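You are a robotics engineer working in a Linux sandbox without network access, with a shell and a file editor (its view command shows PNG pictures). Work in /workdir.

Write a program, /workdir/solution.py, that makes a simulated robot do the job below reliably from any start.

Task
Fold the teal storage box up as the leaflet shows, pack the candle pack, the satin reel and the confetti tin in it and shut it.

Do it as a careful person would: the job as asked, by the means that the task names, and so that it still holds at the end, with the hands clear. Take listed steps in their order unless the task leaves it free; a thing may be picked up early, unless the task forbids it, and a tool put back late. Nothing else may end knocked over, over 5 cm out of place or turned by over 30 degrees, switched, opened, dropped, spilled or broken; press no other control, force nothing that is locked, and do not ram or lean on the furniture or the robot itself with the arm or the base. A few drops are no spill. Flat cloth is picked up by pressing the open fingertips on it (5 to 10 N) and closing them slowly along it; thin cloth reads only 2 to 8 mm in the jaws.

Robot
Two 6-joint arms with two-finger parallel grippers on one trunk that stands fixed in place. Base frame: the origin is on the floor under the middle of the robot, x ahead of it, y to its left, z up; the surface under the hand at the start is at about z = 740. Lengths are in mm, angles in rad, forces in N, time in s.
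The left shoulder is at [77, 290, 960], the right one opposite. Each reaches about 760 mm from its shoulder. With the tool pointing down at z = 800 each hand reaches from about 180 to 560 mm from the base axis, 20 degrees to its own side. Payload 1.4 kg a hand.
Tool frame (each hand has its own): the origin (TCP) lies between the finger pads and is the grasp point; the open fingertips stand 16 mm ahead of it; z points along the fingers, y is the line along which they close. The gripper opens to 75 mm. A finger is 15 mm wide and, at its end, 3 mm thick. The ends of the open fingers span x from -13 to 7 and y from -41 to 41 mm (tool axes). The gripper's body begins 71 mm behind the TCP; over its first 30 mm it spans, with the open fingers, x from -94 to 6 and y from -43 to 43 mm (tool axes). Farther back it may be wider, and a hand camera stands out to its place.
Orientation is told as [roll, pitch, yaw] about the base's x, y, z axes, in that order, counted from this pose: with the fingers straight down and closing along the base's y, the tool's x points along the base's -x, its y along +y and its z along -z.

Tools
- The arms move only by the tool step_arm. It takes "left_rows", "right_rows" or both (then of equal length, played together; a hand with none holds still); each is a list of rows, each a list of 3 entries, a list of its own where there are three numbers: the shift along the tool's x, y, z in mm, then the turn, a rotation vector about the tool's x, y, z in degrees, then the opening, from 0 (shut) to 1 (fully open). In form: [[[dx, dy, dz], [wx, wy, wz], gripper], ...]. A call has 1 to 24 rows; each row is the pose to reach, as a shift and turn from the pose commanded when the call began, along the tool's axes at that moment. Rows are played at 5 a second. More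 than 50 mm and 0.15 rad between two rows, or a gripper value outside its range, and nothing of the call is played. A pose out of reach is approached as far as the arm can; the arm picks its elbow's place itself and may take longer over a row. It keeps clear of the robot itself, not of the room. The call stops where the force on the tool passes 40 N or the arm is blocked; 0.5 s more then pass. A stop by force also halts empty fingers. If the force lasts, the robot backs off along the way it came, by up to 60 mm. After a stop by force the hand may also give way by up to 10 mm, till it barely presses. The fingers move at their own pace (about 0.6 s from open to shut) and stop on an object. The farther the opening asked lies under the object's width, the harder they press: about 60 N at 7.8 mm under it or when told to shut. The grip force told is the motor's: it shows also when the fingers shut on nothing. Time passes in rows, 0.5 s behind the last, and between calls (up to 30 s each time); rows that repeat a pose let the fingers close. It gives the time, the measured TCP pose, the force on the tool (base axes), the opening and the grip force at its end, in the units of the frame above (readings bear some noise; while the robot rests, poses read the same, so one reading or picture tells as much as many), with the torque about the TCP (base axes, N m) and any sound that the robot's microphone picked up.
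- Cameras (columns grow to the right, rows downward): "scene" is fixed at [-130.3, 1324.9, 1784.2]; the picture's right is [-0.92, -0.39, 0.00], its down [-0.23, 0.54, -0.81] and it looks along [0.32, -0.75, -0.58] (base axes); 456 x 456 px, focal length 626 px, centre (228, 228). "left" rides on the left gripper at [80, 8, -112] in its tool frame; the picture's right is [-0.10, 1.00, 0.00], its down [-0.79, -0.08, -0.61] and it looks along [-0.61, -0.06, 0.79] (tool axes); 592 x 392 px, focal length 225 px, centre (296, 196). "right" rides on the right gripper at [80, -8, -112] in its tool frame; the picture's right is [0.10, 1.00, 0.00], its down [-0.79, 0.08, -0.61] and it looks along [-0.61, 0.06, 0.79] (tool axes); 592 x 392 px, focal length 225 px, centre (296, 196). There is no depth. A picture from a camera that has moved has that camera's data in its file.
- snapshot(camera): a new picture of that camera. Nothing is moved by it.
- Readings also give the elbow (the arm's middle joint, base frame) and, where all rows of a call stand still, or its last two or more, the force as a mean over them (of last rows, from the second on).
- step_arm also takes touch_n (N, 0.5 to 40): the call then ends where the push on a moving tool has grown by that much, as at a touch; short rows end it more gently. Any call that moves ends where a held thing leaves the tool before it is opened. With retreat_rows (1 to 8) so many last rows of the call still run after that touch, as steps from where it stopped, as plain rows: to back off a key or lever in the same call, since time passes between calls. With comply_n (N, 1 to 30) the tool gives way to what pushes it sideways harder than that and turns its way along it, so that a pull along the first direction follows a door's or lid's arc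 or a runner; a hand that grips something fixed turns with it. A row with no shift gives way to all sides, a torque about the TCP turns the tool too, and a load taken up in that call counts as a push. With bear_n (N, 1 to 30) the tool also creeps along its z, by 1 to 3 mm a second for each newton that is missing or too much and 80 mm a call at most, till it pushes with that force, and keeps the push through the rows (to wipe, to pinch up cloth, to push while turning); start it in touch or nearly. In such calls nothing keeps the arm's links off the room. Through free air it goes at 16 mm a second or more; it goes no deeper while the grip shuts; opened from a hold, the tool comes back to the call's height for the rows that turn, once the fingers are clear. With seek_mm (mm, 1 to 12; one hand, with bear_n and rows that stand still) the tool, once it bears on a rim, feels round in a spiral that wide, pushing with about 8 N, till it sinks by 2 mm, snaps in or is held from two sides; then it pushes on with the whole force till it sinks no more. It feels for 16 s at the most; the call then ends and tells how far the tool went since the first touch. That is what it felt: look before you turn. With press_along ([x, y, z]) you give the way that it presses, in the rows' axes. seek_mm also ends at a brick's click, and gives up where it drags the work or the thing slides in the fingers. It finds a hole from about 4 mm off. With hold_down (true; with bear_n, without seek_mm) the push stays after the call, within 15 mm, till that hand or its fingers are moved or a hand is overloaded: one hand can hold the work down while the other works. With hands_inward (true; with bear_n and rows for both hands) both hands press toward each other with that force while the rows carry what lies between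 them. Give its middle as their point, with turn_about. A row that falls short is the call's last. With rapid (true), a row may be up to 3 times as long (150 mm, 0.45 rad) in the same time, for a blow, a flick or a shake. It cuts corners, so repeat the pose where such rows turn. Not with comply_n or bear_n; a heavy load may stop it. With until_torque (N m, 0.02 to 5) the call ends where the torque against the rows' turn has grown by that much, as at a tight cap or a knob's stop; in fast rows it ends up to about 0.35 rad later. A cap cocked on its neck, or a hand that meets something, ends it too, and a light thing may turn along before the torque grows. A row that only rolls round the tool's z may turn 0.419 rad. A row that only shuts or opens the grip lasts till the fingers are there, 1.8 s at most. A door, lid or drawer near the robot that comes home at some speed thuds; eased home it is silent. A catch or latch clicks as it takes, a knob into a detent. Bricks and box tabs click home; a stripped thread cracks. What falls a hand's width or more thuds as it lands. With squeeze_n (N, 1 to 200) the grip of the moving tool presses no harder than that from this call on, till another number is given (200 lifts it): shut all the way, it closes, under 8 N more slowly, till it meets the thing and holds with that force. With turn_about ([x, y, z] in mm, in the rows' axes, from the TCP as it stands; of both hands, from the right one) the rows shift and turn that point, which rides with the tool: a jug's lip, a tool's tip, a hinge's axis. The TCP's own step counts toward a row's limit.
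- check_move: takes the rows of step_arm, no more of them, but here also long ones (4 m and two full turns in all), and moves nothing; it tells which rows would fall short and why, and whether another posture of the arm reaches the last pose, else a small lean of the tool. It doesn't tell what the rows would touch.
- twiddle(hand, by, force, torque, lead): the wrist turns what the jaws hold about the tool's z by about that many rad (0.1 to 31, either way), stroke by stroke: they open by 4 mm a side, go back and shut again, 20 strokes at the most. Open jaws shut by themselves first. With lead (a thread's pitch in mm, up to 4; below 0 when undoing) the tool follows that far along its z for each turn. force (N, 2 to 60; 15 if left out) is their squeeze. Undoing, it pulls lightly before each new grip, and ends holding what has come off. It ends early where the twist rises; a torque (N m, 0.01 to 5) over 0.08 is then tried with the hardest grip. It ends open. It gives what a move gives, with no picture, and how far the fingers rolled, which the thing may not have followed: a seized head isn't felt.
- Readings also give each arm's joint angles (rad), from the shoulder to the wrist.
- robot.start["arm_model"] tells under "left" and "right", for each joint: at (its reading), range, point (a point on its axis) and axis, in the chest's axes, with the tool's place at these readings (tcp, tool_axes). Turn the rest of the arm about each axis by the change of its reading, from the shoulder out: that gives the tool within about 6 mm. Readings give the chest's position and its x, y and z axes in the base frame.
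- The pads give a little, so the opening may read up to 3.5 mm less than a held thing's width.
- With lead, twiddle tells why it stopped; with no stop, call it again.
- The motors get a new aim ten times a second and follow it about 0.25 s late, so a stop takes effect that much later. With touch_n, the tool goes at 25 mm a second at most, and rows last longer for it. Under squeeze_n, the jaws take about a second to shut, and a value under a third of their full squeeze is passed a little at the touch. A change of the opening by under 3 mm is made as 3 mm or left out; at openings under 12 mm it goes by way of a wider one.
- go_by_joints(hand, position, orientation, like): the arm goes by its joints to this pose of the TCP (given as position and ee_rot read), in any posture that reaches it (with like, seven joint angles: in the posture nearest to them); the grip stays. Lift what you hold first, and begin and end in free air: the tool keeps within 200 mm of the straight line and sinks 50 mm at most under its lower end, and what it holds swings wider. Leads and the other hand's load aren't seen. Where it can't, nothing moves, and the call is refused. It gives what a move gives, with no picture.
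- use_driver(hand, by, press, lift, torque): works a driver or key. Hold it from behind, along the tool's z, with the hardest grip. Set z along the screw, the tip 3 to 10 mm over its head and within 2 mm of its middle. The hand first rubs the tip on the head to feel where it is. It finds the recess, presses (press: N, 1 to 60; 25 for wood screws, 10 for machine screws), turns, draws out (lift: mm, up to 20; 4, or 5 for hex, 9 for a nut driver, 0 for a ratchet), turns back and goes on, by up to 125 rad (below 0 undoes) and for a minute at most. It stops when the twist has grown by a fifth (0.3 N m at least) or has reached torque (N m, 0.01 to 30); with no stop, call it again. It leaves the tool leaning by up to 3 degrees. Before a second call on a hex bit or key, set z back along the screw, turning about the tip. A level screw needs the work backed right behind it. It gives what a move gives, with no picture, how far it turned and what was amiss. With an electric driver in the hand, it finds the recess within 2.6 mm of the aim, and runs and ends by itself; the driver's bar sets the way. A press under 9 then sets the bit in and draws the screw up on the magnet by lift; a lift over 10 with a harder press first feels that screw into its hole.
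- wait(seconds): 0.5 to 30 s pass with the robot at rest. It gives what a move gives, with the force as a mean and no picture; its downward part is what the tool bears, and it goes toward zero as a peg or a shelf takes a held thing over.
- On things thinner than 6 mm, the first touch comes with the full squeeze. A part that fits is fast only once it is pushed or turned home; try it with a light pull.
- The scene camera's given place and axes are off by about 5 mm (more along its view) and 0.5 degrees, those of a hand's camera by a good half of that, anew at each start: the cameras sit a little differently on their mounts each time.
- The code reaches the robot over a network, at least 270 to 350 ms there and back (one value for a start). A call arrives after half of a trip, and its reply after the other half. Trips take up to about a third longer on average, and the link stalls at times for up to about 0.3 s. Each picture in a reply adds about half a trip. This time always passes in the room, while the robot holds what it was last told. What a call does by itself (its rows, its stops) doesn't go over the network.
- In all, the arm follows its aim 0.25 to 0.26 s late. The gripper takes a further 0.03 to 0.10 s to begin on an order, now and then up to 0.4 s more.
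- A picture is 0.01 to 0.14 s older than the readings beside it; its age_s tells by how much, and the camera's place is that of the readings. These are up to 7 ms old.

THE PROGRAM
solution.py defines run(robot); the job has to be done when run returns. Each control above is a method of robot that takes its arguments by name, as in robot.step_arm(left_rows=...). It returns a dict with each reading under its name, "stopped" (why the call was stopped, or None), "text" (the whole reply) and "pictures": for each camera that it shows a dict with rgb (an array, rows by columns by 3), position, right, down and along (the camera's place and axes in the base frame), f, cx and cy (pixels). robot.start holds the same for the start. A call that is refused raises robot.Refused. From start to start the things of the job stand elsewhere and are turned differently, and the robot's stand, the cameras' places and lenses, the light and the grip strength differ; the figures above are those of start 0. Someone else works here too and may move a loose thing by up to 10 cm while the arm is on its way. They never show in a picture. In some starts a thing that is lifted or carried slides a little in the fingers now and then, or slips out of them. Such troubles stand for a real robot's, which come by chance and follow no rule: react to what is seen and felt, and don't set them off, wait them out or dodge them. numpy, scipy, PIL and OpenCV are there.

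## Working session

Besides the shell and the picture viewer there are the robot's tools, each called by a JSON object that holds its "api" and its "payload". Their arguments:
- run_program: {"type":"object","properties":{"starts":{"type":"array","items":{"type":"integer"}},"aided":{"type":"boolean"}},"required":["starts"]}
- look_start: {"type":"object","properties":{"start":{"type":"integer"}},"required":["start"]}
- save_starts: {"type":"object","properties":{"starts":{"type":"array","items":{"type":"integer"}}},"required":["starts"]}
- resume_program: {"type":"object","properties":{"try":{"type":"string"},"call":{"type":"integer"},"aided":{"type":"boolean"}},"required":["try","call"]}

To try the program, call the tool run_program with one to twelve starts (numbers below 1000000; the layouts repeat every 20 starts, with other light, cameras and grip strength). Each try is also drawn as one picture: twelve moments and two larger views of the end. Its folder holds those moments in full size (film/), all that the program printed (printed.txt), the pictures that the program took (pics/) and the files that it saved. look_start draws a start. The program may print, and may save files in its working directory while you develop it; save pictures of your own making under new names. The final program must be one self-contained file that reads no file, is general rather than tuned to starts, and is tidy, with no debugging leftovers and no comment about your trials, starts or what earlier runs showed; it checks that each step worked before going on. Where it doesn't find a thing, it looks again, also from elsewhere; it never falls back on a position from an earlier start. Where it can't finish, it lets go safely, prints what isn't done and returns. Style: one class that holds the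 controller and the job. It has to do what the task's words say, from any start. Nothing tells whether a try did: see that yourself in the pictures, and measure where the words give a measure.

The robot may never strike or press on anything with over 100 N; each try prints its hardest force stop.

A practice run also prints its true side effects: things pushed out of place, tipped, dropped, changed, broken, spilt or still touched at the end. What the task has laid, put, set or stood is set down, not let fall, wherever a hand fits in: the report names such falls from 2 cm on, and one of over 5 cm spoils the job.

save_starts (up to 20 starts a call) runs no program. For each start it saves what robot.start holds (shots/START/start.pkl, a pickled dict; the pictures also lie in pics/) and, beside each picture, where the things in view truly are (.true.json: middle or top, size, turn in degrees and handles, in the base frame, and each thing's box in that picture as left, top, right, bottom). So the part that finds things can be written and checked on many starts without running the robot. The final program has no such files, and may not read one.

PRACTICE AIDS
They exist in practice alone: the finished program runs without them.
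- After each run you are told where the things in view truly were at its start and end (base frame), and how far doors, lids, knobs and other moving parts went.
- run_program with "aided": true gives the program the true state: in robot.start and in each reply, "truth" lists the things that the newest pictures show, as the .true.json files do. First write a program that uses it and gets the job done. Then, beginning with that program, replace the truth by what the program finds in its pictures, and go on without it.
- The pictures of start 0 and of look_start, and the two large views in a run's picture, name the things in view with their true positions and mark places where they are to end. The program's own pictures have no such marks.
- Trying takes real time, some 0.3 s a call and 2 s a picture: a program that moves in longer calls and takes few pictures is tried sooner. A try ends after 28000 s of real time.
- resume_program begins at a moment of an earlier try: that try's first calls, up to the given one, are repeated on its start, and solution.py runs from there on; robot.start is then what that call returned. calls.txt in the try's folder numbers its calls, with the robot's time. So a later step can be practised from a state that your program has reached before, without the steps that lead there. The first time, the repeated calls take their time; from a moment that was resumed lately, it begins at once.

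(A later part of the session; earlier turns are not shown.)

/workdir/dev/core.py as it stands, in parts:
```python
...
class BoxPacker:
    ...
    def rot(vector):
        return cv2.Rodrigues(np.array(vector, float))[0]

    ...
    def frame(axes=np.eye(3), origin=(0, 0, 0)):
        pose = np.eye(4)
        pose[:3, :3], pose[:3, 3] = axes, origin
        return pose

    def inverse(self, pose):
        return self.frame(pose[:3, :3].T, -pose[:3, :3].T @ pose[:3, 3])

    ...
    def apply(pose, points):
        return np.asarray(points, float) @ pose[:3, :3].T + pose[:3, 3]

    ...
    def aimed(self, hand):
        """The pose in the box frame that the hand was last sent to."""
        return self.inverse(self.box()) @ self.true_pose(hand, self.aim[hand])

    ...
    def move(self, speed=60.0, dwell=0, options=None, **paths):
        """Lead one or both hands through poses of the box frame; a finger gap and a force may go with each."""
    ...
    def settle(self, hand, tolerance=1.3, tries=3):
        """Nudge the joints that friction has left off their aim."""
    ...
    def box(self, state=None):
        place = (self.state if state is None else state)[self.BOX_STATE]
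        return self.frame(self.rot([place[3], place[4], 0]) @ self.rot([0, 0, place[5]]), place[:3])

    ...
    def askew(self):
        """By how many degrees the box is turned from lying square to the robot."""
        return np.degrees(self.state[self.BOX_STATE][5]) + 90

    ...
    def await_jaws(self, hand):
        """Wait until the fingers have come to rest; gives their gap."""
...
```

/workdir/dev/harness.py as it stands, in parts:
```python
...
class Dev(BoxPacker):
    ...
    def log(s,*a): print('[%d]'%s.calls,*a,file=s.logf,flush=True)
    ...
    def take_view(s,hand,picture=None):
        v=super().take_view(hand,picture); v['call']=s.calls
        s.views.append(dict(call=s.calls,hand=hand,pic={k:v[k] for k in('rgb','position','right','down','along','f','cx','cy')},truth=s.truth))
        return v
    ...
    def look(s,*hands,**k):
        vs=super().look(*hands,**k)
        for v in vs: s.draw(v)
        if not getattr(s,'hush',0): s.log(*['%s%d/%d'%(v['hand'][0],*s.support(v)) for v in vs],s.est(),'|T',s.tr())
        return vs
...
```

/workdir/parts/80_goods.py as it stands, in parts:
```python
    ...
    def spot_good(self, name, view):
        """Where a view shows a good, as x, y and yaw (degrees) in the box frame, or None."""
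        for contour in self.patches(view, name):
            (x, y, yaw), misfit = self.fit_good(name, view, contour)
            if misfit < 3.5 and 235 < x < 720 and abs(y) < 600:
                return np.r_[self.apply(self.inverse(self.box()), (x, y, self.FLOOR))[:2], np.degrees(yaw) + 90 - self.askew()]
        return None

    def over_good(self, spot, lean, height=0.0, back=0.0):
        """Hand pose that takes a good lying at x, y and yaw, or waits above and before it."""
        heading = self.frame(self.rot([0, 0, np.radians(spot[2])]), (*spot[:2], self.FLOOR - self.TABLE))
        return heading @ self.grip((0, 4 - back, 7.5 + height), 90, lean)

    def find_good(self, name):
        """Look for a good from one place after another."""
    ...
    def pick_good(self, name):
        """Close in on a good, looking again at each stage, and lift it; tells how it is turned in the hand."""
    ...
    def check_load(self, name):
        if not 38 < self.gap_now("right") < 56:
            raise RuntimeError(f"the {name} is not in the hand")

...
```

```bash
cd /workdir && cat parts/45_lens.py parts/50_hold.py parts/60_walls.py
```

```text
    def fit_lens(self, view):
        """Refine where the camera sits on its hand from the outline of the open fingers."""
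        hand = view["hand"]
        half = self.reading[hand + "_finger_gap"] / 2
        points, tangents, outward = [], [], []
        for sign in (-1, 1):
            for start, end, count, side in self.FINGER_OUTLINE:
                line = (np.linspace(start, end, count) + (0, half, 0)) * (1, sign, 1)
                points += list(line)
                tangents += [(line[-1] - line[0]) * 0.01] * count
                outward += [np.multiply(side, (1, sign, 1))] * count
        points = np.array(points)
        light = cv2.GaussianBlur(view["rgb"][..., 1].astype(np.float32), (0, 0), 0.7)
        arm = self.ARM_STATE[hand]
        state = self.state
        for width in (14, 10, 6, 4, 2, 2):
            lens = self.lens(hand, state[arm])
            pixels, ahead, beside = (self.project(view, self.apply(self.inverse(lens), points + step))
                                     for step in (0, tangents, outward))
            normals = (ahead - pixels)[:, ::-1] * (1, -1)
            normals *= (np.sign(((beside - pixels) * normals).sum(1)) / np.linalg.norm(normals, axis=1))[:, None]
            offsets = np.arange(-width - 1, width + 1.1, 0.25)
            grid = (pixels[:, None] + normals[:, None] * offsets[:, None]).astype(np.float32)
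            profile = cv2.remap(light, grid, None, cv2.INTER_CUBIC)
            rise = profile[:, 8:] - profile[:, :-8]
            contrast = rise / (profile[:, :-8] + 10)
            contrast[:, 1:-1] *= (rise[:, 1:-1] >= rise[:, 2:]) & (rise[:, 1:-1] >= rise[:, :-2])
            jac = np.zeros((len(points), len(state)))
            for i in range(12, 18):
                nudged = self.inverse(self.lens(hand, state[arm] + np.eye(24)[i] * 1e-4))
                jac[:, arm.start + i] = ((self.project(view, self.apply(nudged, points)) - pixels) * normals).sum(1) / 1e-4
            change = state - self.state
            seen = offsets[5 + contrast[:, 1:-1].argmax(1)] + jac @ change
            for spread in (1.0, 0.5, 0.3):
                weights = (contrast[:, 1:-1].max(1) > 0.12) / (1 + ((seen - jac @ change) / (spread * width)) ** 2) ** 2
                cov = np.linalg.solve(np.eye(len(state)) + self.cov @ (jac.T * weights) @ jac, self.cov)
                change = cov @ (jac.T * weights) @ seen
            state = self.state + change
        if (weights > 0.3).mean() < 0.65:
            return False
        self.state, self.cov = state, (cov + cov.T) / 2
        return True


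    # ------------------------------------------------------------------ handling card

    @staticmethod
    def sprung(degrees):
        """The angle that a crease springs back to from the farthest it was folded."""
        return max(0.0, 0.6 * degrees - 8, degrees - 60.5)

    def swing(self, name, degrees):
        """The move that folds a panel by so much more about its crease."""
        i = self.index[name]
        frame = self.panel_frames()[i]
        return self.about(frame[:3, :3] @ self.hinge_axes[i] * np.radians(degrees), self.apply(frame, self.hinge_points[i]))

    def place(self, x, y, yaw=-90.0, height=0.0, tilt=0.0, roll=0.0):
        """A state of the box: over the table by a height, its front raised by a tilt and its right side by a roll."""
        lean = self.rot([0, 0, np.radians(yaw)]) @ np.radians([-tilt, -roll, 0])
        return np.array([x, y, self.TABLE + height, lean[0], lean[1], np.radians(yaw)])

    def askew(self):
        """By how many degrees the box is turned from lying square to the robot."""
        return np.degrees(self.state[self.BOX_STATE][5]) + 90

    def lies_flat(self):
        """Take it that the box lies on the table."""
        level = self.BOX_STATE.start + np.arange(2, 5)
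        self.state[level], self.cov[level], self.cov[:, level] = (self.TABLE, 0, 0), 0, 0

    def reachable(self, hand, pose):
        return self.reach(hand, pose)[1] < 1

    def gap_now(self, hand):
        return self.reading[hand + "_finger_gap"]

    def pause(self, hand, rows=2):
        self.play({hand: [(self.aim[hand], self.gap[hand], self.push[hand])] * rows})

    def await_jaws(self, hand):
        """Wait until the fingers have come to rest; gives their gap."""
        for _ in range(8):
            before = self.gap_now(hand)
            self.pause(hand)
            if abs(self.gap_now(hand) - before) < 0.5:
                break
        return self.gap_now(hand)

    def holds_card(self, hand):
        return 0.8 < self.gap_now(hand) < 11

    def on_panel(self, hand, joints, state):
        """The pose of a hand as seen from the panel that it holds."""
        panel = self.box(state) @ self.panel_frames(state)[self.index[self.holding[hand]]]
        return self.inverse(panel) @ self.true_pose(hand, joints, state[self.ARM_STATE[hand]])

    def feel(self, hand, held=None):
        """Correct the estimate by a held panel: it lies in the plane of the pads, and stays where it was gripped."""
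        joints = self.joints(hand)

        def misfit(state):
            pose = self.on_panel(hand, joints, state)
            slip = [] if held is None else self.twist(held, pose)[[0, 1, 5]] / (2, 2, 0.03)
            return np.r_[pose[2, [0, 2, 3]] / (0.025, 0.04, 1.5), slip]

        error = misfit(self.state)
        jac = np.array([misfit(self.state + step) - error for step in np.eye(len(self.state)) * 1e-4]).T / 1e-4
        gain = self.cov @ jac.T @ np.linalg.inv(jac @ self.cov @ jac.T + np.eye(len(error)))
        self.state, self.cov = self.state - gain @ error, self.cov - gain @ jac @ self.cov

    def grasp(self, hand, name, degrees):
        """Make sure that the shut fingers hold a panel, which then stands at about this angle."""
        self.await_jaws(hand)
        if not self.holds_card(hand):
            raise RuntimeError(f"the {hand} hand missed the {name} panel")
        self.holding[hand] = name
        self.expect(name, degrees, 6)
        self.disturb(8)
        self.feel(hand)

    def reshape(self, place=None, angles=None, press=None):
        """With the hands that hold panels, bring the box to a place and creases to angles; each may press down."""
        start, goal = self.state.copy(), self.state.copy()
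        goal[self.BOX_STATE] = start[self.BOX_STATE] if place is None else place
        for name, degrees in (angles or {}).items():
            goal[self.CREASE_STATE + self.index[name]] = np.radians(degrees)
        states = np.linspace(start, goal, int(np.abs(goal - start)[self.CREASE_STATE:].max() / 0.2) + 2)[1:]
        held = {hand: self.on_panel(hand, self.joints(hand), start) for hand in self.holding}
        self.move(60, 1, **{hand: [(self.inverse(self.box()) @ self.box(state) @ self.panel_frames(state)[self.index[name]] @ held[hand],
                                    0, np.array([0, 0, -(press or {}).get(hand, 0.0)])) for state in states]
                            for hand, name in self.holding.items()})
        self.state = goal
        for name in self.holding.values():
            self.expect(name, self.angle(name), 5)
        self.disturb(8, 8)
        if goal[self.BOX_STATE][2] == self.TABLE:
            self.lies_flat()
        for hand, name in self.holding.items():
            if not self.holds_card(hand):
                raise RuntimeError(f"the {name} panel slipped from the {hand} hand")
            self.feel(hand, held[hand])

    def let_go(self, hand, gap=40.0, back=45.0):
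        pose = self.where(hand)
        self.holding.pop(hand, None)
        self.move(80, **{hand: [(pose, gap), pose, pose @ self.shift(z=-back)]})

    def pin(self, hand, pose):
        """Press the shut fingertips on a part that lies on the table."""
        self.move(120, **{hand: (self.shift(z=20) @ pose, 0)})
        self.move(40, **{hand: [pose, (pose, 0, np.array([0, 0, -7.0]))]})

    def home(self, *hands):
        """Take hands to where they overlook the box."""
        spots = {"left": self.grip((-130, -50, 150), 30, 8), "right": self.grip((275, -20, 130), 172, 25)}
        squared = self.frame(self.rot([0, 0, -np.radians(self.askew())]))
        self.move(170, 1, **{hand: (squared @ spots[hand], self.FULL_GAP) for hand in hands})

    # ------------------------------------------------------------------ front and back wall

    def pinch_front(self):
        """Take the front wall between its edge and its crease and tilt it up; it keeps part of that."""
        start = self.angle("front")
        tilt, press, squeeze = (-2.5, np.array([0, 0, -20.0]), 14) if start < 4 else (0, np.array([0, 0, -11.0]), 8)
        inner = 13 - 61 * np.cos(np.radians(start))

        def rolled(degrees, gap, z=1.5):
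            return self.grip((-55, inner, z), 0, -degrees, 90) @ self.shift(y=-gap / 2)

        self.move(120, left=[(rolled(tilt, 75, z), 75) for z in (60, 24)])
        self.look("left")
        self.move(30, left=[rolled(tilt, 75, -1), (rolled(tilt, 75, 0), 75, press)])
        self.move(60, 3, {"squeeze_n": squeeze}, left=(rolled(tilt, 68, 0), 0, press))
        gap = self.await_jaws("left")
        inner, roll = self.where("left")[1, 3] + gap / 2, 0
        if gap > 48:
            roll = max(a for a in range(12, 50, 3) if self.reachable("left", rolled(a + 4, gap)))
            self.move(45, left=[(rolled(a, gap), 0, press) for a in np.linspace(0, roll, 4)[1:]])
        held = self.gap_now("left") > 40
        self.move(50, 0, {"squeeze_n": 200}, left=[(rolled(roll, gap + 10, 10), gap + 10),
                                                    (rolled(0.7 * roll, 60, 16), 75), rolled(0, 60, 60)])
        self.expect("front", max(start, self.sprung(start + roll)) if held else start, 6)
        self.disturb(6)
        self.look("left", "right")

    def front_grip(self, hand, degrees, lean=25.0, x=45.0, height=35.0):
        """Hand pose that holds the front wall flat between the pads when it stands at an angle."""
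        side = self.SIDE[hand]
        return self.swing("front", degrees - 90) @ self.grip((x * side, -56.5, 1.4 + height), 90 + 90 * side, lean)

    def scoop_front(self):
        """Slip a finger under the raised edge of the front wall and shut the hand on it, while the other pins the blank."""
        start, end = np.radians([self.angle("front"), 68])
        held = self.front_grip("left", 68, 0, 40, 61 - min(61 * np.sin(start), 26))
        to_edge = 61 * np.array([0, np.cos(end) - np.cos(start), np.sin(start) - np.sin(end)])
        inward = np.array([0, np.sin(end), np.cos(end)])

        def around(gap, clear, above=0):
            return self.shift(*(to_edge + inward * (gap / 2 - clear) + (0, 0, above))) @ held, gap

        self.pin("right", self.grip((150, 20, 2), 175 - self.askew(), 35))
        self.move(120, left=[around(66, 24, 50), around(66, 20, 25)])
        self.look("left")
        self.move(40, left=[around(58, 10, 2), around(48, 3), around(36, 1)])
        self.move(45, 3, left=(held, 0))
        self.grasp("left", "front", 65)
        self.move(60, right=self.shift(z=25) @ self.aimed("right"))
        self.home("right")

    def raise_front(self):
        for _ in range(6):
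            if self.angle("front") < 10:
                self.pinch_front()
        self.scoop_front()
        self.look("left", "right")
        self.reshape(self.place(385, 155), {"front": 90})
        self.look("left", "right")
        held, start = self.where("left"), self.angle("front")
        top = max(a for a in range(100, 130, 4) if self.reachable("left", self.swing("front", a + 3 - start) @ held))
        self.reshape(angles={"front": top}, press={"left": 2})
        self.look("left", "right")
        self.reshape(angles={"front": self.sprung(top - 5)})
        self.look("left", "right")

    def raise_back(self):
        """With the blank held up by its front wall, take the back wall by its right ear and fold it well over."""
        rest = self.angle("front")
        self.reshape(self.place(370, 160, -100, 88, 8), {"front": rest - 10})
        self.look("left", "right")
        held = self.swing("back", 38 - 90) @ self.grip((124, 56.5, 30), 180, 68)
        around = self.frame(held[:3, :3], self.apply(self.swing("back", self.angle("back") - 38), held[:3, 3]))
        self.move(140, right=[(self.shift(110, 0, 50) @ around, 44), self.shift(45, 10) @ around])
        self.look("right")
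        self.move(50, 3, right=[around, (around, 32), (held, 0)])
        self.disturb(0, 4)
        self.grasp("right", "back", 36)
        self.look("left", "right")
        self.reshape(self.place(375, 160, -95, 80, 14), {"back": 90}, {"left": -1.5, "right": 1.5})
        self.look("left", "right")
        self.reshape(self.place(385, 160, -88, 85, 18), {"back": 149, "front": rest - 12}, {"left": -2, "right": 2})
        self.look("left", "right")
        self.reshape(self.place(385, 160, -90, 70, 0), {"back": 84, "front": rest - 6})
        self.look("left", "right")
        self.let_go("right")
        self.reshape(self.place(385, 160), {"front": 90})
        self.home("right")
        self.expect("back", 84, 8)
        self.look("left", "right")
```

```bash
cd /workdir && cat parts/70_sides.py parts/80_goods.py; cat B D L build.py show.py
```

```text
    # ------------------------------------------------------------------ side walls

    def take_front(self, hand):
        """Take hold of the standing front wall from the hand's own side."""
        degrees = max(self.angle("front"), 68)
        held = self.front_grip(hand, degrees, 35)
        around = self.frame(held[:3, :3], self.front_grip(hand, self.angle("front"))[:3, 3])
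        self.move(140, **{hand: (self.shift(0, -22, 40) @ around, 44)})
        self.look(hand)
        self.move(50, 3, **{hand: [around, (held, 0)]})
        self.grasp(hand, "front", degrees)

    def poke(self, name, spot, degrees, attitude, clear=0.0):
        """Pose, gap and force with which the shut fingertips hold a spot of a panel at an angle from outside."""
        i = self.index[name]
        frame = self.swing(name, degrees - self.angle(name)) @ self.panel_frames()[i]
        inward = frame[:3, 2]
        tip = max((attitude[:3, :3] @ (x, y, 0) for x in (-5, 6.5) for y in (-1.8, 1.8)), key=inward.dot)
        point = self.apply(frame, (*spot, -self.CARD / 2 - clear - inward @ tip))
        lever = (spot - self.hinge_points[i, :2]) @ self.panels[name][1]
        length = np.ptp(np.array(self.panels[name][3]) @ self.hinge_axes[i, :2])
        force = 0 if clear else self.CREASE_STIFFNESS * length * (degrees - self.sprung(degrees)) / lever
        return self.frame(attitude[:3, :3], point), 0, force * inward

    def fold_ear(self, hand, wall):
        """Push an ear far into the box and hold it there, so that it stays turned in."""
        name, side = f"{hand} {wall} ear", self.SIDE[hand]
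        spot, (first, last) = (132 * side, 84 * self.panels[wall][1][1]), np.array(self.EAR_ATTITUDES[name])

        def at(degrees, clear=0.0):
            return self.poke(name, spot, degrees, self.grip((0, 0, 0), *(first + (last - first) * degrees / 140)), clear)

        start, away = self.angle(name), self.shift(45 * side, 0, 30)
        self.move(150, **{hand: [(away @ at(start, 16)[0], 0), at(start, 16)]})
        self.move(60, 12, **{hand: [at(a) for a in np.linspace(start, 148, 9)]})
        self.peek("left", "right", tag="pushed")
        self.move(90, **{hand: [at(115, 1), at(95, 1), at(75, 12)]})
        self.move(150, **{hand: away @ self.aimed(hand)})
        self.expect(name, 84, 5)
        self.look("left", "right")

    def roll_side(self, hand):
        """Lift a side flap, lead it over the ears with one finger while the other backs its outer wall, and pinch it home."""
        side, holder = self.SIDE[hand], next(iter(self.holding))
        x, y = self.state[self.BOX_STATE][:2]

        def led(x, z, lean, gap, force=(0, 0)):
            attitude = self.rot([0, np.radians(lean) * side, 0]) @ self.grip((0, 0, 0), 90, 31)[:3, :3]
            return (self.frame(attitude, (x * side, -4, z)) @ self.shift(y=-side * gap / 2), gap,
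                    np.array([force[0] * side, 0, force[1]]))

        self.reshape(self.place(x, y, -90, 19, 0, 12 * side))
        flat = self.inverse(self.box()) @ self.frame(self.rot([0, 0, -np.pi / 2]), (x, y, self.TABLE))
        self.move(150, **{hand: (flat @ led(255, 110, 48, 0)[0], 0)})
        self.look("left", "right")
        self.move(70, **{hand: [flat @ led(x, z, 50, 0)[0] for x, z in ((240, 45), (200, 32))]})
        self.reshape(self.place(x, y), press={holder: 4})
        self.peek(hand, tag="under")
        self.move(45, **{hand: [led(180, 70, 50, 0), led(150, 97, 50, 30), led(112, 108, 50, 69), led(76, 102, 50, 69)]})
        self.peek(hand, tag="up")
        self.clicks = 0
        self.move(50, **{hand: [led(49, 86, 48, 70, (-2, -0.5)), led(43, 64, 32, 62, (-1.5, -1.5)), led(48, 44, 16, 50, (0, -2.5)),
                                led(60, 28, 2, 37, (0, -2.5)), led(74, 21, 0, 23, (0, -2))]})
        self.peek(hand, tag="in")
        for _ in range(4):
            self.move(30, 4, **{hand: led(90, 22, 0, 0)})
            self.await_jaws(hand)
            self.peek(hand, tag="shut")
            if self.clicks >= 2:
                break
            self.move(30, 3, **{hand: (self.aimed(hand), 18)})
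            self.peek(hand, tag="eased")
        self.holding[hand] = hand + " back ear"

    def clamp_ears(self):
        """Pinch the tips of both right ears and push them down to the floor: one hand then keeps both walls upright."""
        def at(y, z):
            return self.grip((91, y, z), 90, 38)

        self.move(140, right=[(self.shift(50) @ at(-10, 100), 44), at(-10, 75)])
        self.look("left", "right")
        self.move(50, 1, right=at(14, 25))
        self.look("left", "right")
        self.move(30, right=at(14, 25))
        self.settle("right")
        self.move(60, 3, {"squeeze_n": 6}, right=(at(14, 25), 0))
        self.await_jaws("right")
        self.peek("left", "right", tag="pinched")
        self.move(25, 2, right=(at(8, 10), 0, np.array([0, -2, -10.0])))
        self.peek("left", "right", tag="down")
        self.move(25, 3, {"squeeze_n": 200}, right=(self.where("right"), 0, np.array([0, 0, -8.0])))
        self.peek("left", "right", tag="tight")

    # ------------------------------------------------------------------ the goods

    def patches(self, view, name):
        """The outlines of the largest patches of a good's colour in a view."""
        rgb = cv2.GaussianBlur(view["rgb"].astype(np.float32), (0, 0), 0.8)
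        white = np.median(rgb[rgb.min(2) >= np.percentile(rgb.min(2), 85)], axis=0)
        hue, saturation, value = cv2.split(cv2.cvtColor(rgb / white, cv2.COLOR_RGB2HSV))
        its_hue, palest = self.GOODS[name]["colour"]
        mask = (np.abs(hue - its_hue) < 18) & (saturation > palest) & (value > 0.12) & (view["hidden"] == 0)
        mask = cv2.morphologyEx(mask.astype(np.uint8), cv2.MORPH_CLOSE, np.ones((7, 7)))
        mask = cv2.morphologyEx(mask, cv2.MORPH_OPEN, np.ones((3, 3)))
        contours = cv2.findContours(mask, cv2.RETR_EXTERNAL, cv2.CHAIN_APPROX_NONE)[0]
        return [c[:, 0] for c in sorted(contours, key=cv2.contourArea)[:-5:-1] if cv2.contourArea(c) > 60]

    def fit_good(self, name, view, contour):
        """The place (x, y and yaw in the room) that gives a good this outline, and by how many mm it misfits."""
        good = self.GOODS[name]
        plan = np.multiply([(1, 1), (1, -1), (-1, 1), (-1, -1)] if good["oblong"] else self.COMPASS, good["half size"])
        solid = np.array([(x, y, z) for x, y in plan for z in good["heights"]])
        extremes = contour[(contour @ self.COMPASS.T).argmax(0)]
        free = cv2.dilate(view["hidden"], np.ones((5, 5)), borderValue=1)[extremes[:, 1], extremes[:, 0]] == 0
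        camera = self.camera(view)
        ray = camera[:3, :3] @ np.r_[extremes.mean(0) - (view["cx"], view["cy"]), view["f"]]
        guess = camera[:3, 3] + ray * (self.FLOOR + 12 - camera[2, 3]) / min(ray[2], -1)

        def misfit(place):
            local = self.apply(self.inverse(camera) @ self.frame(self.rot([0, 0, place[2]]), (*place[:2], self.FLOOR)), solid)
            beyond = (self.project(view, local) @ self.COMPASS.T).max(0) - (extremes * self.COMPASS).sum(1) - 1
            return np.where(free, beyond, np.minimum(beyond, 0)) * local[:, 2].mean() / view["f"]

        best = min((least_squares(misfit, (*guess[:2], yaw), loss="soft_l1", x_scale=(9, 9, 0.3), max_nfev=25)
                    for yaw in ((-1.6, -0.6, 0.5) if good["oblong"] else (0,))), key=lambda fit: fit.cost)
        return best.x, np.abs(best.fun).sum() / free.sum() if free.mean() > 0.55 else np.inf

    def spot_good(self, name, view):
        """Where a view shows a good, as x, y and yaw (degrees) in the box frame, or None."""
        for contour in self.patches(view, name):
            (x, y, yaw), misfit = self.fit_good(name, view, contour)
            if misfit < 3.5 and 235 < x < 720 and abs(y) < 600:
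                return np.r_[self.apply(self.inverse(self.box()), (x, y, self.FLOOR))[:2], np.degrees(yaw) + 90 - self.askew()]
        return None

    def over_good(self, spot, lean, height=0.0, back=0.0):
        """Hand pose that takes a good lying at x, y and yaw, or waits above and before it."""
        heading = self.frame(self.rot([0, 0, np.radians(spot[2])]), (*spot[:2], self.FLOOR - self.TABLE))
        return heading @ self.grip((0, 4 - back, 7.5 + height), 90, lean)

    def find_good(self, name):
        """Look for a good from one place after another."""
        room = self.inverse(self.box())
        for x, y, facing in ((430, -170, 0), (430, -20, 20), (400, -320, -10), (320, -120, 0)):
            self.move(170, 1, right=(room @ self.grip((x, y, 860), facing, 10), self.FULL_GAP))
            spot = self.spot_good(name, self.look("right")[0])
            if spot is not None:
                return spot
        raise RuntimeError(f"the {name} is not to be seen")

    def pick_good(self, name):
        """Close in on a good, looking again at each stage, and lift it; tells how it is turned in the hand."""
        good, spot = self.GOODS[name], self.find_good(name)

        def headed(spot):
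            return np.r_[spot[:2], (spot[2] + 70) % 180 - 70 if good["oblong"] else -self.askew()]

        self.move(150, 1, right=self.over_good(headed(spot), 14, 55, 12))
        spot = self.spot_good(name, self.look("right")[0])
        if spot is None:
            raise RuntimeError(f"the {name} has gone from its place")
        spot = headed(spot)
        self.move(120, 1, right=self.over_good(spot, good["lean"], 28))
        self.settle("right")
        nearer = self.spot_good(name, self.take_view("right"))
        self.log(name, spot, nearer, [self.apply(self.inverse(self.box()), t["centre"]) for t in self.truth if t["name"] == name])
        if nearer is None or np.linalg.norm((headed(nearer) - spot) * (1, 0.6, 0.5)) > 9:
            raise RuntimeError(f"the {name} has moved")
        self.move(50, 1, right=self.over_good(spot, good["lean"]))
        self.settle("right")
        self.move(100, 4, {"squeeze_n": 25}, right=(self.aimed("right"), 0))
        self.await_jaws("right")
        self.move(80, right=self.over_good(spot, good["lean"], 30))
        self.check_load(name)
        return spot

    def check_load(self, name):
        if not 38 < self.gap_now("right") < 56:
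            raise RuntimeError(f"the {name} is not in the hand")

    def stow_good(self, name):
        """Fetch a good and set it down on its place in the box."""
        good = self.GOODS[name]
        (x, y), lean = good["slot"], good["lean"]
        self.pick_good(name)
        self.disturb(3)
        self.look("left")
        entry = np.clip(y, -22, 8)
        self.move(130, right=[self.over_good((along, entry, 0), lean, height) for along, height in ((165, 32), (135, 80))])
        self.check_load(name)
        self.move(110, 1, right=self.over_good((x, entry, 0), lean, 78))
        self.check_load(name)
        self.look("left", "right")
        self.move(60, right=[self.over_good((x, min(y - 3, entry), 0), lean, height) for height in (50, 5)])
        self.move(30, 1, right=(self.over_good((x, y, 0), lean, -1), 0, np.array([0, 0, -2.0])))
        self.peek("left", "right", tag="down")
        self.move(40, 3, right=(self.aimed("right"), self.gap_now("right") + 9))
        self.move(90, 0, {"squeeze_n": 200}, right=[self.over_good((x, y, 0), lean, 25), self.over_good((x, entry - 15, 0), lean, 80)])
        self.peek("left", "right", tag="up")
        self.log([self.apply(self.inverse(self.box()), t["centre"]) for t in self.truth if t["name"] in self.GOODS])
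        self.move(150, right=self.over_good((190, entry - 25, 0), lean, 90))
#!/bin/bash
# B "code" [try call]
{ cat /workdir/dev/hooks.py; echo "def experiment(d):"; echo "$1" | sed 's/^/    /'; } > /workdir/dev/e1.py
/workdir/build.py /workdir/dev/e1.py $2 $3
#!/bin/bash
# D "code" try call : dry run, then build
cd /workdir; ./build.py; echo "$1" > tmp/code.txt; (cd tmp; python3 d2.py $2 $3 2>&1 | cut -c1-170 | tail -${N:-14}); ./B "$1" $2 $3
#!/bin/bash
n=$(basename $(ls -d /workdir/runs/${1}* | tail -1) | cut -d_ -f1); for d in /workdir/runs/${n}_*; do echo $d; cat $d/log.txt; done
#!/usr/bin/env python3
"""build.py exp.py [try call]  |  build.py final"""
import sys,glob,pickle,base64
src=''.join(open(f).read() for f in sorted(glob.glob('/workdir/parts/*.py')))
open('/workdir/dev/core.py','w').write(src)
if len(sys.argv)<2: sys.exit()
if sys.argv[1]=='final':
    src=src.rstrip()+'\n\n\ndef run(robot):\n    BoxPacker(robot).run()\n'
else:
    saved=''
    if len(sys.argv)>2: saved=base64.b64encode(pickle.load(open(glob.glob(f'/workdir/runs/{sys.argv[2]}*')[0]+'/states.pkl','rb'))[int(sys.argv[3])]).decode()
    src+=f'\nSAVED={saved!r}\n'+open('/workdir/dev/harness.py').read()+open('/workdir/dev/common.py').read()+open(sys.argv[1]).read()
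compile(src,'s','exec'); open('/workdir/solution.py','w').write(src)
#!/usr/bin/env python3
"""show.py run cols scale calls..."""
import sys,glob,cv2
sys.path.insert(0,'/workdir/tmp')
from mont import mont
d=sorted(glob.glob(f'/workdir/runs/{sys.argv[1]}*'))[-1]; ims=[]
for c in sys.argv[4:]:
    i=cv2.imread(f'{d}/v{int(c):03d}.jpg')
    if i.shape[1]>1000: i=i[150:]
    else: i=cv2.resize(i,(634,634))
    cv2.putText(i,c,(5,35),0,1.2,(0,255,255),2); ims.append(i)
mont(ims,int(sys.argv[2]),'/workdir/tmp/a.png',float(sys.argv[3]))
```

```bash
cd /workdir && cat dev/common.py dev/hooks.py; cat tmp/off.py tmp/dry.py
```

```text
def survey(d):
    d.hush=1
    for h in d.HANDS:
        v=d.take_view(h,d.robot.start['pictures'][h]); d.fit_lens(v) or d.log('no lens')
        if h=='left': d.locate_blank(v)
    W=d.inverse(d.box())
    d.move(150,left=W@d.grip((340,240,900),-50,10),right=W@d.grip((370,-20,900),60,15),dwell=1); d.look('left','right')
    d.move(150,left=W@d.grip((330,200,850),0,0),right=W@d.grip((340,0,840),20,25),dwell=1); d.look('left','right')
    d.move(150,left=W@d.grip((430,280,840),-95,30),right=W@d.grip((420,40,850),100,25,60),dwell=1); d.look('left','right')
    d.hush=0
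def _aj(s,hand):
    g=BoxPacker.await_jaws(s,hand); s.log('jaws',s.hs(hand)); return g
Dev.await_jaws=_aj
def led(d, x, z, lean, gap, force=(0, 0), side=1):
    attitude = d.rot([0, np.radians(lean) * side, 0]) @ d.grip((0, 0, 0), 90, 31)[:3, :3]
    return (d.frame(attitude, (x * side, -4, z)) @ d.shift(y=-side * gap / 2), gap, np.array([force[0] * side, 0, force[1]]))
Dev.lim={}
Dev.clicks=0
def tilt(d,h):
    w=d.where(h); return 'tilt %.1f yaw %.1f'%(np.degrees(np.arcsin(w[2,1])),np.degrees(np.arcsin(w[1,1])))
import pickle,sys,types,numpy as np
sys.path.insert(0,'/workdir/dev'); from core import BoxPacker
np.set_printoptions(precision=2,suppress=True,linewidth=200)
def mk(x=400,y=145,yaw=-90,start=2,cls=BoxPacker):
    r=types.SimpleNamespace(start=pickle.load(open(f'/workdir/shots/{start}/start.pkl','rb')))
    b=cls(r); b.state[b.BOX_STATE]=(x,y,740,0,0,np.radians(yaw)); return b
import cv2
# link(0 hand,1 j5,2 j4), gapdep, x,y,z,r
SPH=[(0,1,0,0,-8,7),(0,1,-4,5,-37,8),(0,1,-22,3,-37,6),(0,1,0,18,-63,8),(0,1,-28,18,-65,8),(0,1,-57,20,-69,8),(0,1,-90,18,-69,7),(0,0,-6,36,-89,10),(0,0,-83,34,-91,10),(0,0,-44,34,-91,10),
     (0,0,-44,0,-125,30),(0,0,-44,0,-165,35),(0,0,-43,0,-202,33),(0,0,88,5,-130,19),(0,0,35,4,-134,8),(0,0,60,6,-134,8),(1,0,2,0,2,31),(1,0,33,0,5,33),(1,0,14,0,42,33),(2,0,6,15,0,35),(2,0,-50,0,0,32),(2,0,-100,0,0,32),(2,0,-150,0,0,32)]
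SPH=np.array(SPH+[(l,-g,x,-y,z,r) for l,g,x,y,z,r in SPH if g or y],float)
def spheres(b,h,q,gap):
    pose,P,A=b.links(h,q); s=1 if h=='left' else -1
    y=A[3]; x=(P[3]-P[2]); x/=np.linalg.norm(x); F3=b.frame(np.c_[x,y,np.cross(x,y)],P[3])
    x=A[4]*s; F4=b.frame(np.c_[x,y,np.cross(x,y)],P[4])
    Fr=np.array([pose,F4,F3])[SPH[:,0].astype(int)]; loc=SPH[:,2:5].copy(); loc[:,1]+=SPH[:,1]*gap/2
    return np.einsum('kij,kj->ki',Fr[:,:3,:3],loc)+Fr[:,:3,3]
def plat(c): return (np.linalg.norm(np.maximum(np.abs(c-(0,0,814))-(170,430,32),0),axis=-1)-SPH[:,5]).min()
def table(c): return (c[:,2]-SPH[:,5])[SPH[:,4]<-50].min()-740
def arms(a,c): return (np.linalg.norm(a[:,None]-c,axis=-1)-SPH[:,5]-SPH[:,5:]).min()
def ik(b,h,g,q=None):
    if q is None:
        w=b.box()@g; p=(w@b.shift(-44,0,-185))[:3,3]-b.chain[h]['points'][0]; az=np.arctan2(p[1],p[0]); s=-1 if h=='left' else 1
        best=None
        for j6 in (0,1.4,-1.4):
            r=b.reach(h,g,np.array([s*az,.7,1.4,.9,1.57,j6]))
            if best is None or r[1]<best[1]: best=r
            if r[1]<1: break
        return best
    return b.reach(h,g,q)
def margin(b,h,q):
    lo,hi=b.chain[h]['range'].T; m=np.minimum(q-lo,hi-q); return np.degrees(m.min()),m.argmin()+1
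def hand_points(gap):
    """points, radius, tag"""
    P=[];T=[]
    zs=np.r_[0,-2,np.arange(-5,-77,-4)]
    for z in zs:
        back=np.interp(-z,[0,29,60,66,76],[-5,-24,-45,-95,-95]); th=np.interp(-z,[0,29,68,76],[1.8,6.8,24,25])
        for x in np.linspace(back,6.5,int((6.5-back)/5)+2):
            for y in np.linspace(0 if x>-52 else 10,th,int(th/6)+2):
                for s in(-1,1): P.append((x,s*(gap/2+y),z)); T.append(0 if z>-45 else 1)
    for x in np.linspace(-94,6.5,18):
        for y in np.linspace(-43,43,16):
            for z in ((-82,) if abs(y)<42 and -93<x<6 else (-82,-90,-100)): P.append((x,y,z));T.append(2)
    return np.array(P),np.array(T)
_HP={};_DT={}
def panel_dist(b,pts,frames):
    if not _DT:
        for i in range(len(b.panels)): _DT[i]=cv2.distanceTransform(np.pad(b.plan!=i,200,constant_values=1).astype('u1'),cv2.DIST_L2,5)/2
    out=[]
    for i,F in enumerate(frames):
        l=(pts-F[:3,3])@F[:3,:3]
        d=_DT[i][np.clip(((l[:,1]+240)*2).astype(int),0,1299),np.clip(((l[:,0]+350)*2).astype(int),0,1399)]
        out.append(np.hypot(d,l[:,2])-1.4)
    return np.array(out)
SH={'F':'front','B':'back','lid':'lid','tuck':'tuck'}
for s in('left ','right '):
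    for k,v in dict(fe='front ear',be='back ear',o='outer',t='top',i='inner',w='wing').items(): SH[s[0].upper()+k]=s+v
HS={v:k for k,v in SH.items()}
def setang(b,**a):
    for k,v in a.items(): b.expect(SH[k],v,1)
def ev(b,h,w,q=None,touch=(),other=None):
    w=w if isinstance(w,tuple) else (w,); g,gap,F=w+(None,0,np.zeros(3))[len(w):]
    q,m=ik(b,h,g,q); qc=q+b.yielding(h,q,np.array(F,float)); c=spheres(b,h,q,gap); cc=spheres(b,h,qc,gap)
    k=round(gap)
    if k not in _HP: _HP[k]=hand_points(k)
    P,T=_HP[k]; big=(SPH[:,4]<-110)|(SPH[:,0]>0)
    pts=np.r_[b.apply(g,P),b.apply(b.inverse(b.box()),c[big])]; rad=np.r_[np.zeros(len(P)),SPH[big,5]]; T=np.r_[T,np.where((SPH[big,0]==0)&(SPH[big,2]>0),3,4)]
    D=panel_dist(b,pts,b.panel_frames())-rad; names=list(b.panels)
    for n in touch: D[b.index[SH.get(n,n)],T==0]=99
    i,j=np.unravel_index(D.argmin(),D.shape)
    r=dict(q=q,miss=m,jm=margin(b,h,qc),plat=min(plat(c),plat(cc)),table=(b.apply(b.box(),pts)[:,2]-740-rad)[T>0].min(),panel=(D[i,j],HS.get(names[i],'base')+'/'+['tip','fing','body','cam','wrist'][T[j]]),c=c,cc=cc)
    r['arm']=99 if other is None else min(arms(c,other['c']),arms(cc,other['cc']))
    return r
def path(b,h,ws,touch=(),other=None,verbose=False):
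    """ws: list of (waypoint, angles dict)"""
    q=None;R=[]
    for w,a in ws:
        setang(b,**a); r=ev(b,h,w,q,touch,other); q=r['q']; R.append(r)
        if verbose: print('  ',a,np.degrees(q).round(),fmt([r]))
    return R
def fmt(R):
    i=min(range(len(R)),key=lambda i:R[i]['jm']); k=min(range(len(R)),key=lambda i:R[i]['panel'])
    return 'miss %.0f j%d %.0f@%d pl %.0f tb %.0f pan %.0f %s@%d arm %.0f'%(max(r['miss'] for r in R),R[i]['jm'][1],R[i]['jm'][0],i,min(r['plat'] for r in R),min(r['table'] for r in R),*R[k]['panel'],k,min(r['arm'] for r in R))
def score(R):
    return min(min(2*r['jm'][0]-r['miss'],r['plat'],r['table'],r['panel'][0],r['arm']) for r in R)
"""dry run with ideal arms; prints clearances per move"""
from off import *
import traceback,inspect
SEEN=set()
class Dry(BoxPacker):
    clicks=0; follow={}; quiet=False; lim=dict(j=4,pl=12,tb=6,arm=18,pan=6); rows=0
    def joints(s,h): return s.aim[h] if hasattr(s,'aim') else super().joints(h)
    def look(s,*a,**k): return []
    def gap_now(s,h): return s.gap[h] or (62 if any(f.function=='pinch_front' for f in inspect.stack(0)[:3]) else 2.8)
    def log(s,*a): pass
    def peek(s,*a,**k): pass
    def hs(s,h): return ''
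    def play(s,tracks,**o):
        R={h:[] for h in s.HANDS}
        n=len(next(iter(tracks.values()))); s.rows+=n+5
        fr=[f for f in inspect.stack()[1:5] if f.function not in('move','play')][0]; loc=fr.frame.f_locals
        keep=s.state.copy()
        for i,row in enumerate(zip(*tracks.values())):
            for h,(q,g,F) in zip(tracks,row): s.aim[h],s.gap[h],s.push[h]=q,g,F
            if s.quiet or (i%2 and i<n-1): continue
            if fr.function=='reshape': s.state=loc['start']+(i+1)/n*(loc['goal']-loc['start'])
            elif fr.function in s.follow: s.follow[fr.function](s,loc,keep)
            o=None
            for h in s.HANDS:
                o=ev(s,h,(s.where(h),s.gap[h],s.push[h]),s.aim[h],list(s.panels),o); R[h].append(o)
        s.state=keep
        if s.quiet: return
        for h in s.HANDS:
            r=R[h]; L=s.lim
            if getattr(s,'only',0):
                if h not in tracks: continue
                for x,y in zip(r,R['right']): x['arm']=y['arm']
            if min(x['jm'][0] for x in r)<L['j'] or min(x['plat'] for x in r)<L['pl'] or min(x['table'] for x in r)<L['tb'] or min(x['arm'] for x in r)<L['arm'] or min(x['panel'][0] for x in r)<L['pan']:
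                t='%s:%s %s'%(fr.function,fr.code_context[0].strip()[5:32] if fr.code_context else '',h[0])+' '+fmt(r)[7:]
                k=(fr.function,h,fmt(r)[7:])
                if k not in SEEN: print(t)
                SEEN.add(k)
def dry(x=400,y=150,yaw=-90,**a):
    b=mk(x,y,yaw,cls=Dry); b.cov*=1e-6; setang(b,**a); b.quiet=True; b.home('left','right'); b.quiet=False; return b
def load(run,call):
    import glob
    b=mk(cls=Dry); b.__dict__.update(pickle.loads(pickle.load(open(sorted(glob.glob(f'/workdir/runs/{run}*'))[0]+'/states.pkl','rb'))[call])); b.reading=b.last_reading; b.cov=b.cov*1e-6
    return b
def _poke(s,loc,keep):
    k=s.index[loc['name']]; p=s.apply(s.inverse(s.panel_frames(keep)[k]),s.where(loc['hand'])[:3,3])-s.hinge_points[k]
    if np.any(s.push[loc['hand']]): s.state[s.CREASE_STATE+k]=keep[s.CREASE_STATE+k]+np.arctan2(p[2]+5,p[:2]@s.panels[loc['name']][1])
Dry.follow['fold_ear']=_poke
SPOT={'confetti tin':(369,-172,-73),'satin reel':(448,-162,-93),'candle pack':(543,-152,-80)}
def _sg(s,n,v):
    x,y,a=SPOT[n]; return np.r_[s.apply(s.inverse(s.box()),(x,y,743))[:2],a+90-s.askew()]
Dry.spot_good=_sg; Dry.look=lambda s,*a:[0,0]; Dry.take_view=lambda s,*a:0; Dry.check_load=lambda s,n:0; Dry.truth=[]
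```

```bash
cd /workdir && cat dev/harness.py; cat tmp/d2.py tmp/s1.py; ./L 060 | cut -c1-260 | tail -30; ls runs/060*; nproc
```

```text
import pickle, base64, time, traceback
np.set_printoptions(precision=1, suppress=True, linewidth=200)
TRUE = {'front':'front wall','back':'back wall','lid':'lid','tuck':'tuck flap'}
for _s in ('left ','right '):
    TRUE.update({_s+'front ear':_s+'front ear',_s+'back ear':_s+'back ear',_s+'outer':_s+'outer wall',_s+'top':_s+'wall top',_s+'inner':_s+'inner wall',_s+'wing':_s+'lid wing'})
def short(n):
    n=n.replace('teal storage box ','')
    return {'front wall':'F','back wall':'B','front':'F','back':'B','lid':'lid','tuck':'tuck'}.get(n) or ('tuck' if n.split()[0] not in('left','right') else n[0].upper()+{'front ear':'fe','back ear':'be','outer wall':'o','outer':'o','wall top':'t','top':'t','inner wall':'i','inner':'i','lid wing':'w','wing':'w'}[n.split(' ',1)[1]])
STATIC=('robot','reading','plan','panels','index','carried','hinge_axes','hinge_points','rim_points','rim_normals','rim_owner','rim_beyond','logf','states','views','edge_distance')
class Spy:
    def __init__(s,robot,dev): s._r=robot; s._d=dev; s.start=robot.start; s.Refused=robot.Refused
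    def __getattr__(s,name):
        def call(**k):
            d=s._d
            if name!='step_arm': d.keep()
            r=getattr(s._r,name)(**k); d.calls+=1
            if name=='snapshot':
                d.truth=r.get('truth') or []
            extra=[l for l in r['text'].split('\n') if not l.startswith(('left_','right_','time_s','chest','taken')) and 'joints allow' not in l]
            if extra or r['stopped']: d.log('!!',[e[:110] for e in extra])
            return r
        return call
class Dev(BoxPacker):
    def __init__(s,robot):
        s.logf=open('log.txt','w'); s.states={}; s.views=[]; s.calls=0; s.truth=robot.start.get('truth') or []
        if SAVED:
            s.build_blank(); s.holding={}; s.__dict__.update(pickle.loads(base64.b64decode(SAVED))); s.reading=s.last_reading
        else: super().__init__(robot)
        s.robot=Spy(robot,s)
    def keep(s):
        s.last_reading={k:v for k,v in s.reading.items() if k not in('pictures','truth')}
        s.states[s.calls]=pickle.dumps({k:v for k,v in s.__dict__.items() if k not in STATIC})
    def play(s,*a,**k):
        s.keep(); return super().play(*a,**k)
    def step(s,*a,**k):
        r=super().step(*a,**k); s.keep(); return r
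    def log(s,*a): print('[%d]'%s.calls,*a,file=s.logf,flush=True)
    def tr(s):
        o=[]
        for t in s.truth:
            if t['name']=='teal storage box': o.insert(0,'box %d,%d,%d y%d t%d'%(*t['centre'],t['yaw'],t['tilt']))
            elif 'now' in t and abs(t['now'])>=1: o.append('%s=%d'%(short(t['name']),t['now']))
        return ' '.join(o[:1]+sorted(o[1:]))
    def est(s):
        b=s.state[s.BOX_STATE]
        return 'box %.0f,%.0f,%.0f y%.0f t%.0f '%(b[0],b[1],b[2]+1.4,np.degrees(b[5]),np.degrees(np.hypot(b[3],b[4])))+' '.join(sorted('%s=%.0f'%(short(n),s.angle(n)) for n in list(s.panels)[1:] if abs(s.angle(n))>=1))
    def hs(s,h):
        w=s.where(h)[:3,3]
        return '%s %s off%s F%s g%.1f'%(h[0],w,w-s.aimed(h)[:3,3],np.round(np.array(s.reading[h+'_contact_force'])@s.box()[:3,:3]).astype(int),s.reading[h+'_finger_gap'])
    def take_view(s,hand,picture=None):
        v=super().take_view(hand,picture); v['call']=s.calls
        s.views.append(dict(call=s.calls,hand=hand,pic={k:v[k] for k in('rgb','position','right','down','along','f','cx','cy')},truth=s.truth))
        return v
    def draw(s,v):
        im=cv2.resize((255*(v['rgb'][...,::-1]/255.)**0.75).astype('u1'),None,fx=2,fy=2,interpolation=cv2.INTER_CUBIC)
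        m=s.edge_model(v,s.state); f=s.find_edges(v,m,1.5+.5*m['scale'])[1]
        for p,g in zip(m['pixels'],f): cv2.circle(im,tuple(np.round(p*2+.5).astype(int).tolist()),1,(0,255,255) if g else (0,0,255),-1)
        cv2.imwrite('v%03d.jpg'%v['call'],cv2.rotate(im,cv2.ROTATE_180))
    def look(s,*hands,**k):
        vs=super().look(*hands,**k)
        for v in vs: s.draw(v)
        if not getattr(s,'hush',0): s.log(*['%s%d/%d'%(v['hand'][0],*s.support(v)) for v in vs],s.est(),'|T',s.tr())
        return vs
    def peek(s,*hands,tag='',box=False):
        """picture, with the truth taken over"""
        T={}
        vs=[]
        for h in hands:
            if h=='scene':
                r=s.robot.snapshot(camera=h); cv2.imwrite('v%03d.jpg'%s.calls,cv2.resize(r['pictures'][h]['rgb'][...,::-1],None,fx=1.72,fy=1.72,interpolation=cv2.INTER_CUBIC))
            else: vs.append(s.take_view(h))
            T.update({t['name']:t for t in s.truth})
        s.truth=list(T.values()); names={short(n):n for n in list(s.panels)[1:]}
        for t in s.truth:
            if 'now' in t: s.expect(names[short(t['name'])],t['now'],0.5)
            elif box and t['name']=='teal storage box':
                b=s.state[s.BOX_STATE]; now=np.array([*t['centre'][:2],np.radians(t['yaw'])])
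                if not hasattr(s,'boxoff'): s.boxoff=b[[0,1,5]]-now
                b[[0,1,5]]=now+s.boxoff
        for v in vs: s.draw(v)
        s.log(tag,s.tr(),'|',' | '.join(s.hs(h) for h in hands if h!='scene'))
def run(robot):
    d=Dev(robot)
    try: experiment(d)
    except Exception: d.log(' / '.join(l.strip()[:150] for l in traceback.format_exc().split('\n')[3:] if l.strip() and l.strip()[0] not in '~^' and 'File' not in l))
    d.keep(); d.log('end',d.reading['time_s'],'cpu',round(time.process_time()))
    pickle.dump(d.states,open('states.pkl','wb')); pickle.dump(d.views,open('views.pkl','wb'))
def _aj(s,hand):
    g=BoxPacker.await_jaws(s,hand); s.log('jaws',s.hs(hand)); return g
Dev.await_jaws=_aj
from dry import *
d=load(sys.argv[1],int(sys.argv[2])); d.lim['j']=8; d.lim['pan']=4; d.only=1
Dev=type('X',(),{}); exec(open('../dev/hooks.py').read()); exec(open('code.txt').read())
from dry import *
import itertools
from scipy.optimize import minimize
d=load('046',119)
keep=d.state.copy()
o=ev(d,'right',(d.where('right'),2.5),d.aim['right'],list(d.panels))
def f(p,name,sp):
    d.state=keep.copy()
    if 'front' in name: setang(d,Lbe=85)
    ws=[(d.poke(name,sp,a,d.grip((0,0,0),*(p[:3]+(p[3:]-p[:3])*a/145)),cl),{HS[name]:a}) for a,cl in((0,14),(0,0),(35,0),(70,0),(110,0),(145,0))]
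    R=path(d,'left',ws,[name],o); return score(R),fmt(R)
rng=np.random.default_rng(0)
for name,sp,p0 in(('left back ear',(-133,84),(105,45,0,90,50,70)),('left back ear',(-133,84),(15,45,0,-15,38,35)),('left front ear',(-133,-84),(15,40,15,0,40,0))):
    p=np.array(p0,float); b=f(p,name,sp); print(p,b)
    for it in range(120):
        q=p+rng.normal(0,6,6).round(); c=f(q,name,sp)
        if c[0]>b[0]: p,b=q,c
    print('  ->',p,b)
/workdir/runs/060_start0
[240] confetti tin [262.9 -13.4   0. ] [262.8 -10.9 100. ] [array([263.7, -20. ,  14. ])]
[244] jaws r [262.   -8.3  10.5] off[-0.8  1.  -0.5] F[ 1 -1  1] g46.6
[254] down box 385,89,741 y-90 t0 B=90 F=89 Li=97 Lo=89 Lt=81 Rfe=89 Ri=98 Ro=89 Rt=80 | l [-227.6  -30.2  130.6] off[-1.7  0.3 -0.1] F[ 0 -1  0] g74.6 | r [29.2 27.  10.2] off[-0.8 -4.   0.2] F[ 1 -2  4] g46.6
[258] up box 385,89,741 y-90 t0 B=90 F=89 Li=97 Lo=89 Lt=81 Rfe=89 Ri=98 Ro=89 Rt=80 | l [-227.7  -30.1  130.6] off[-1.8  0.4 -0.1] F[ 1 -2 -1] g74.6 | r [29.2 -3.4 89. ] off[-0.8 -0.4 -2. ] F[-2  2 -1] g55.7
[258] [array([253.7,  58.8,  14. ]), array([32.6, 19. , 13. ]), array([243.7, 153.8,  13. ])]
[268] satin reel [253.9  63.3  -0.1] [253.5  10.2 136. ] [array([253.6,   0.8,  14. ])]
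[268] for n in d.GOODS: d.stow_good(n) / self.pick_good(name) / raise RuntimeError(f"the {name} has moved") / RuntimeError: the satin reel has moved
[268] end 418.6 cpu 3
calls.txt
film
film.png
log.txt
pics
printed.txt
solution.py
states.pkl
v233.jpg
v234.jpg
v236.jpg
v238.jpg
v246.jpg
v249.jpg
v250.jpg
v253.jpg
v254.jpg
v257.jpg
v258.jpg
v261.jpg
v263.jpg
views.pkl
2
```

View /workdir/start0/pics/000_scene.png

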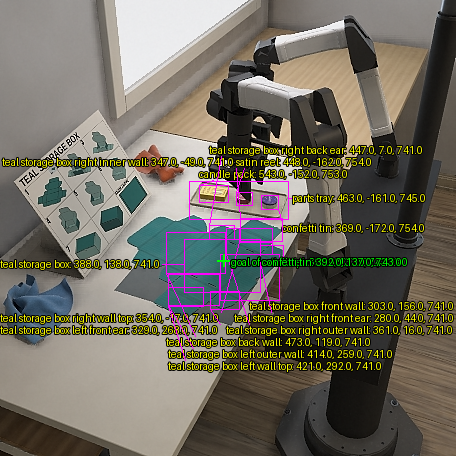

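```bash
cd /workdir && python3 - <<'E'
s=open('parts/80_goods.py').read()
old=s[s.index("    def pick_good"):s.index("    def check_load")]
new='''    def pick_good(self, name):
        """Close in on a good until two looks in a row agree on its place, and lift it."""
        good, spot = self.GOODS[name], self.find_good(name)

        def headed(spot):
            if spot is None:
                raise RuntimeError(f"the {name} has gone from its place")
            return np.r_[spot[:2], (spot[2] + 70) % 180 - 70 if good["oblong"] else -self.askew()]

        nearer = headed(spot)
        for _ in range(4):
            self.move(150, 1, right=self.over_good(nearer, 14, 55, 12))
            spot = headed(self.spot_good(name, self.look("right")[0]))
            self.move(120, 1, right=self.over_good(spot, good["lean"], 28))
            self.settle("right")
            nearer = headed(self.spot_good(name, self.take_view("right")))
            self.log(name, spot, nearer, self.goods())
            if np.linalg.norm((nearer - spot) * (1, 0.6, 0.5)) < 9:
                break
        else:
            raise RuntimeError(f"the place of the {name} is unclear")
        self.move(50, 1, right=self.over_good(spot, good["lean"]))
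        self.settle("right")
        self.move(100, 4, {"squeeze_n": 25}, right=(self.aimed("right"), 0))
        self.await_jaws("right")
        self.move(80, right=self.over_good(spot, good["lean"], 30))
        self.check_load(name)

'''
s=s.replace(old,new).replace('''self.log([self.apply(self.inverse(self.box()), t["centre"]) for t in self.truth if t["name"] in self.GOODS])''','self.log(self.goods())')
open('parts/80_goods.py','w').write(s)
s=open('dev/harness.py').read()
s=s.replace("    def est(s):",'''    def goods(s):
        for t in s.truth:
            if t['name']=='teal storage box': s.truebox=s.frame(s.rot([0,0,np.radians(t['yaw'])]),np.subtract(t['centre'],(0,0,1.4)))
        B=s.inverse(getattr(s,'truebox',s.box()))
        return ' '.join('%s %s y%d t%d'%(t['name'][:6],s.apply(B,t['centre']),t['yaw'],t['tilt']) for t in s.truth if t['name'] in s.GOODS)
    def est(s):''')
open('dev/harness.py','w').write(s)
E
./B "d.peek('left')
for n in list(d.GOODS)[1:]: d.stow_good(n)
d.look('left','right'); d.peek('scene')" 060 259
```

```text
(no output)
```

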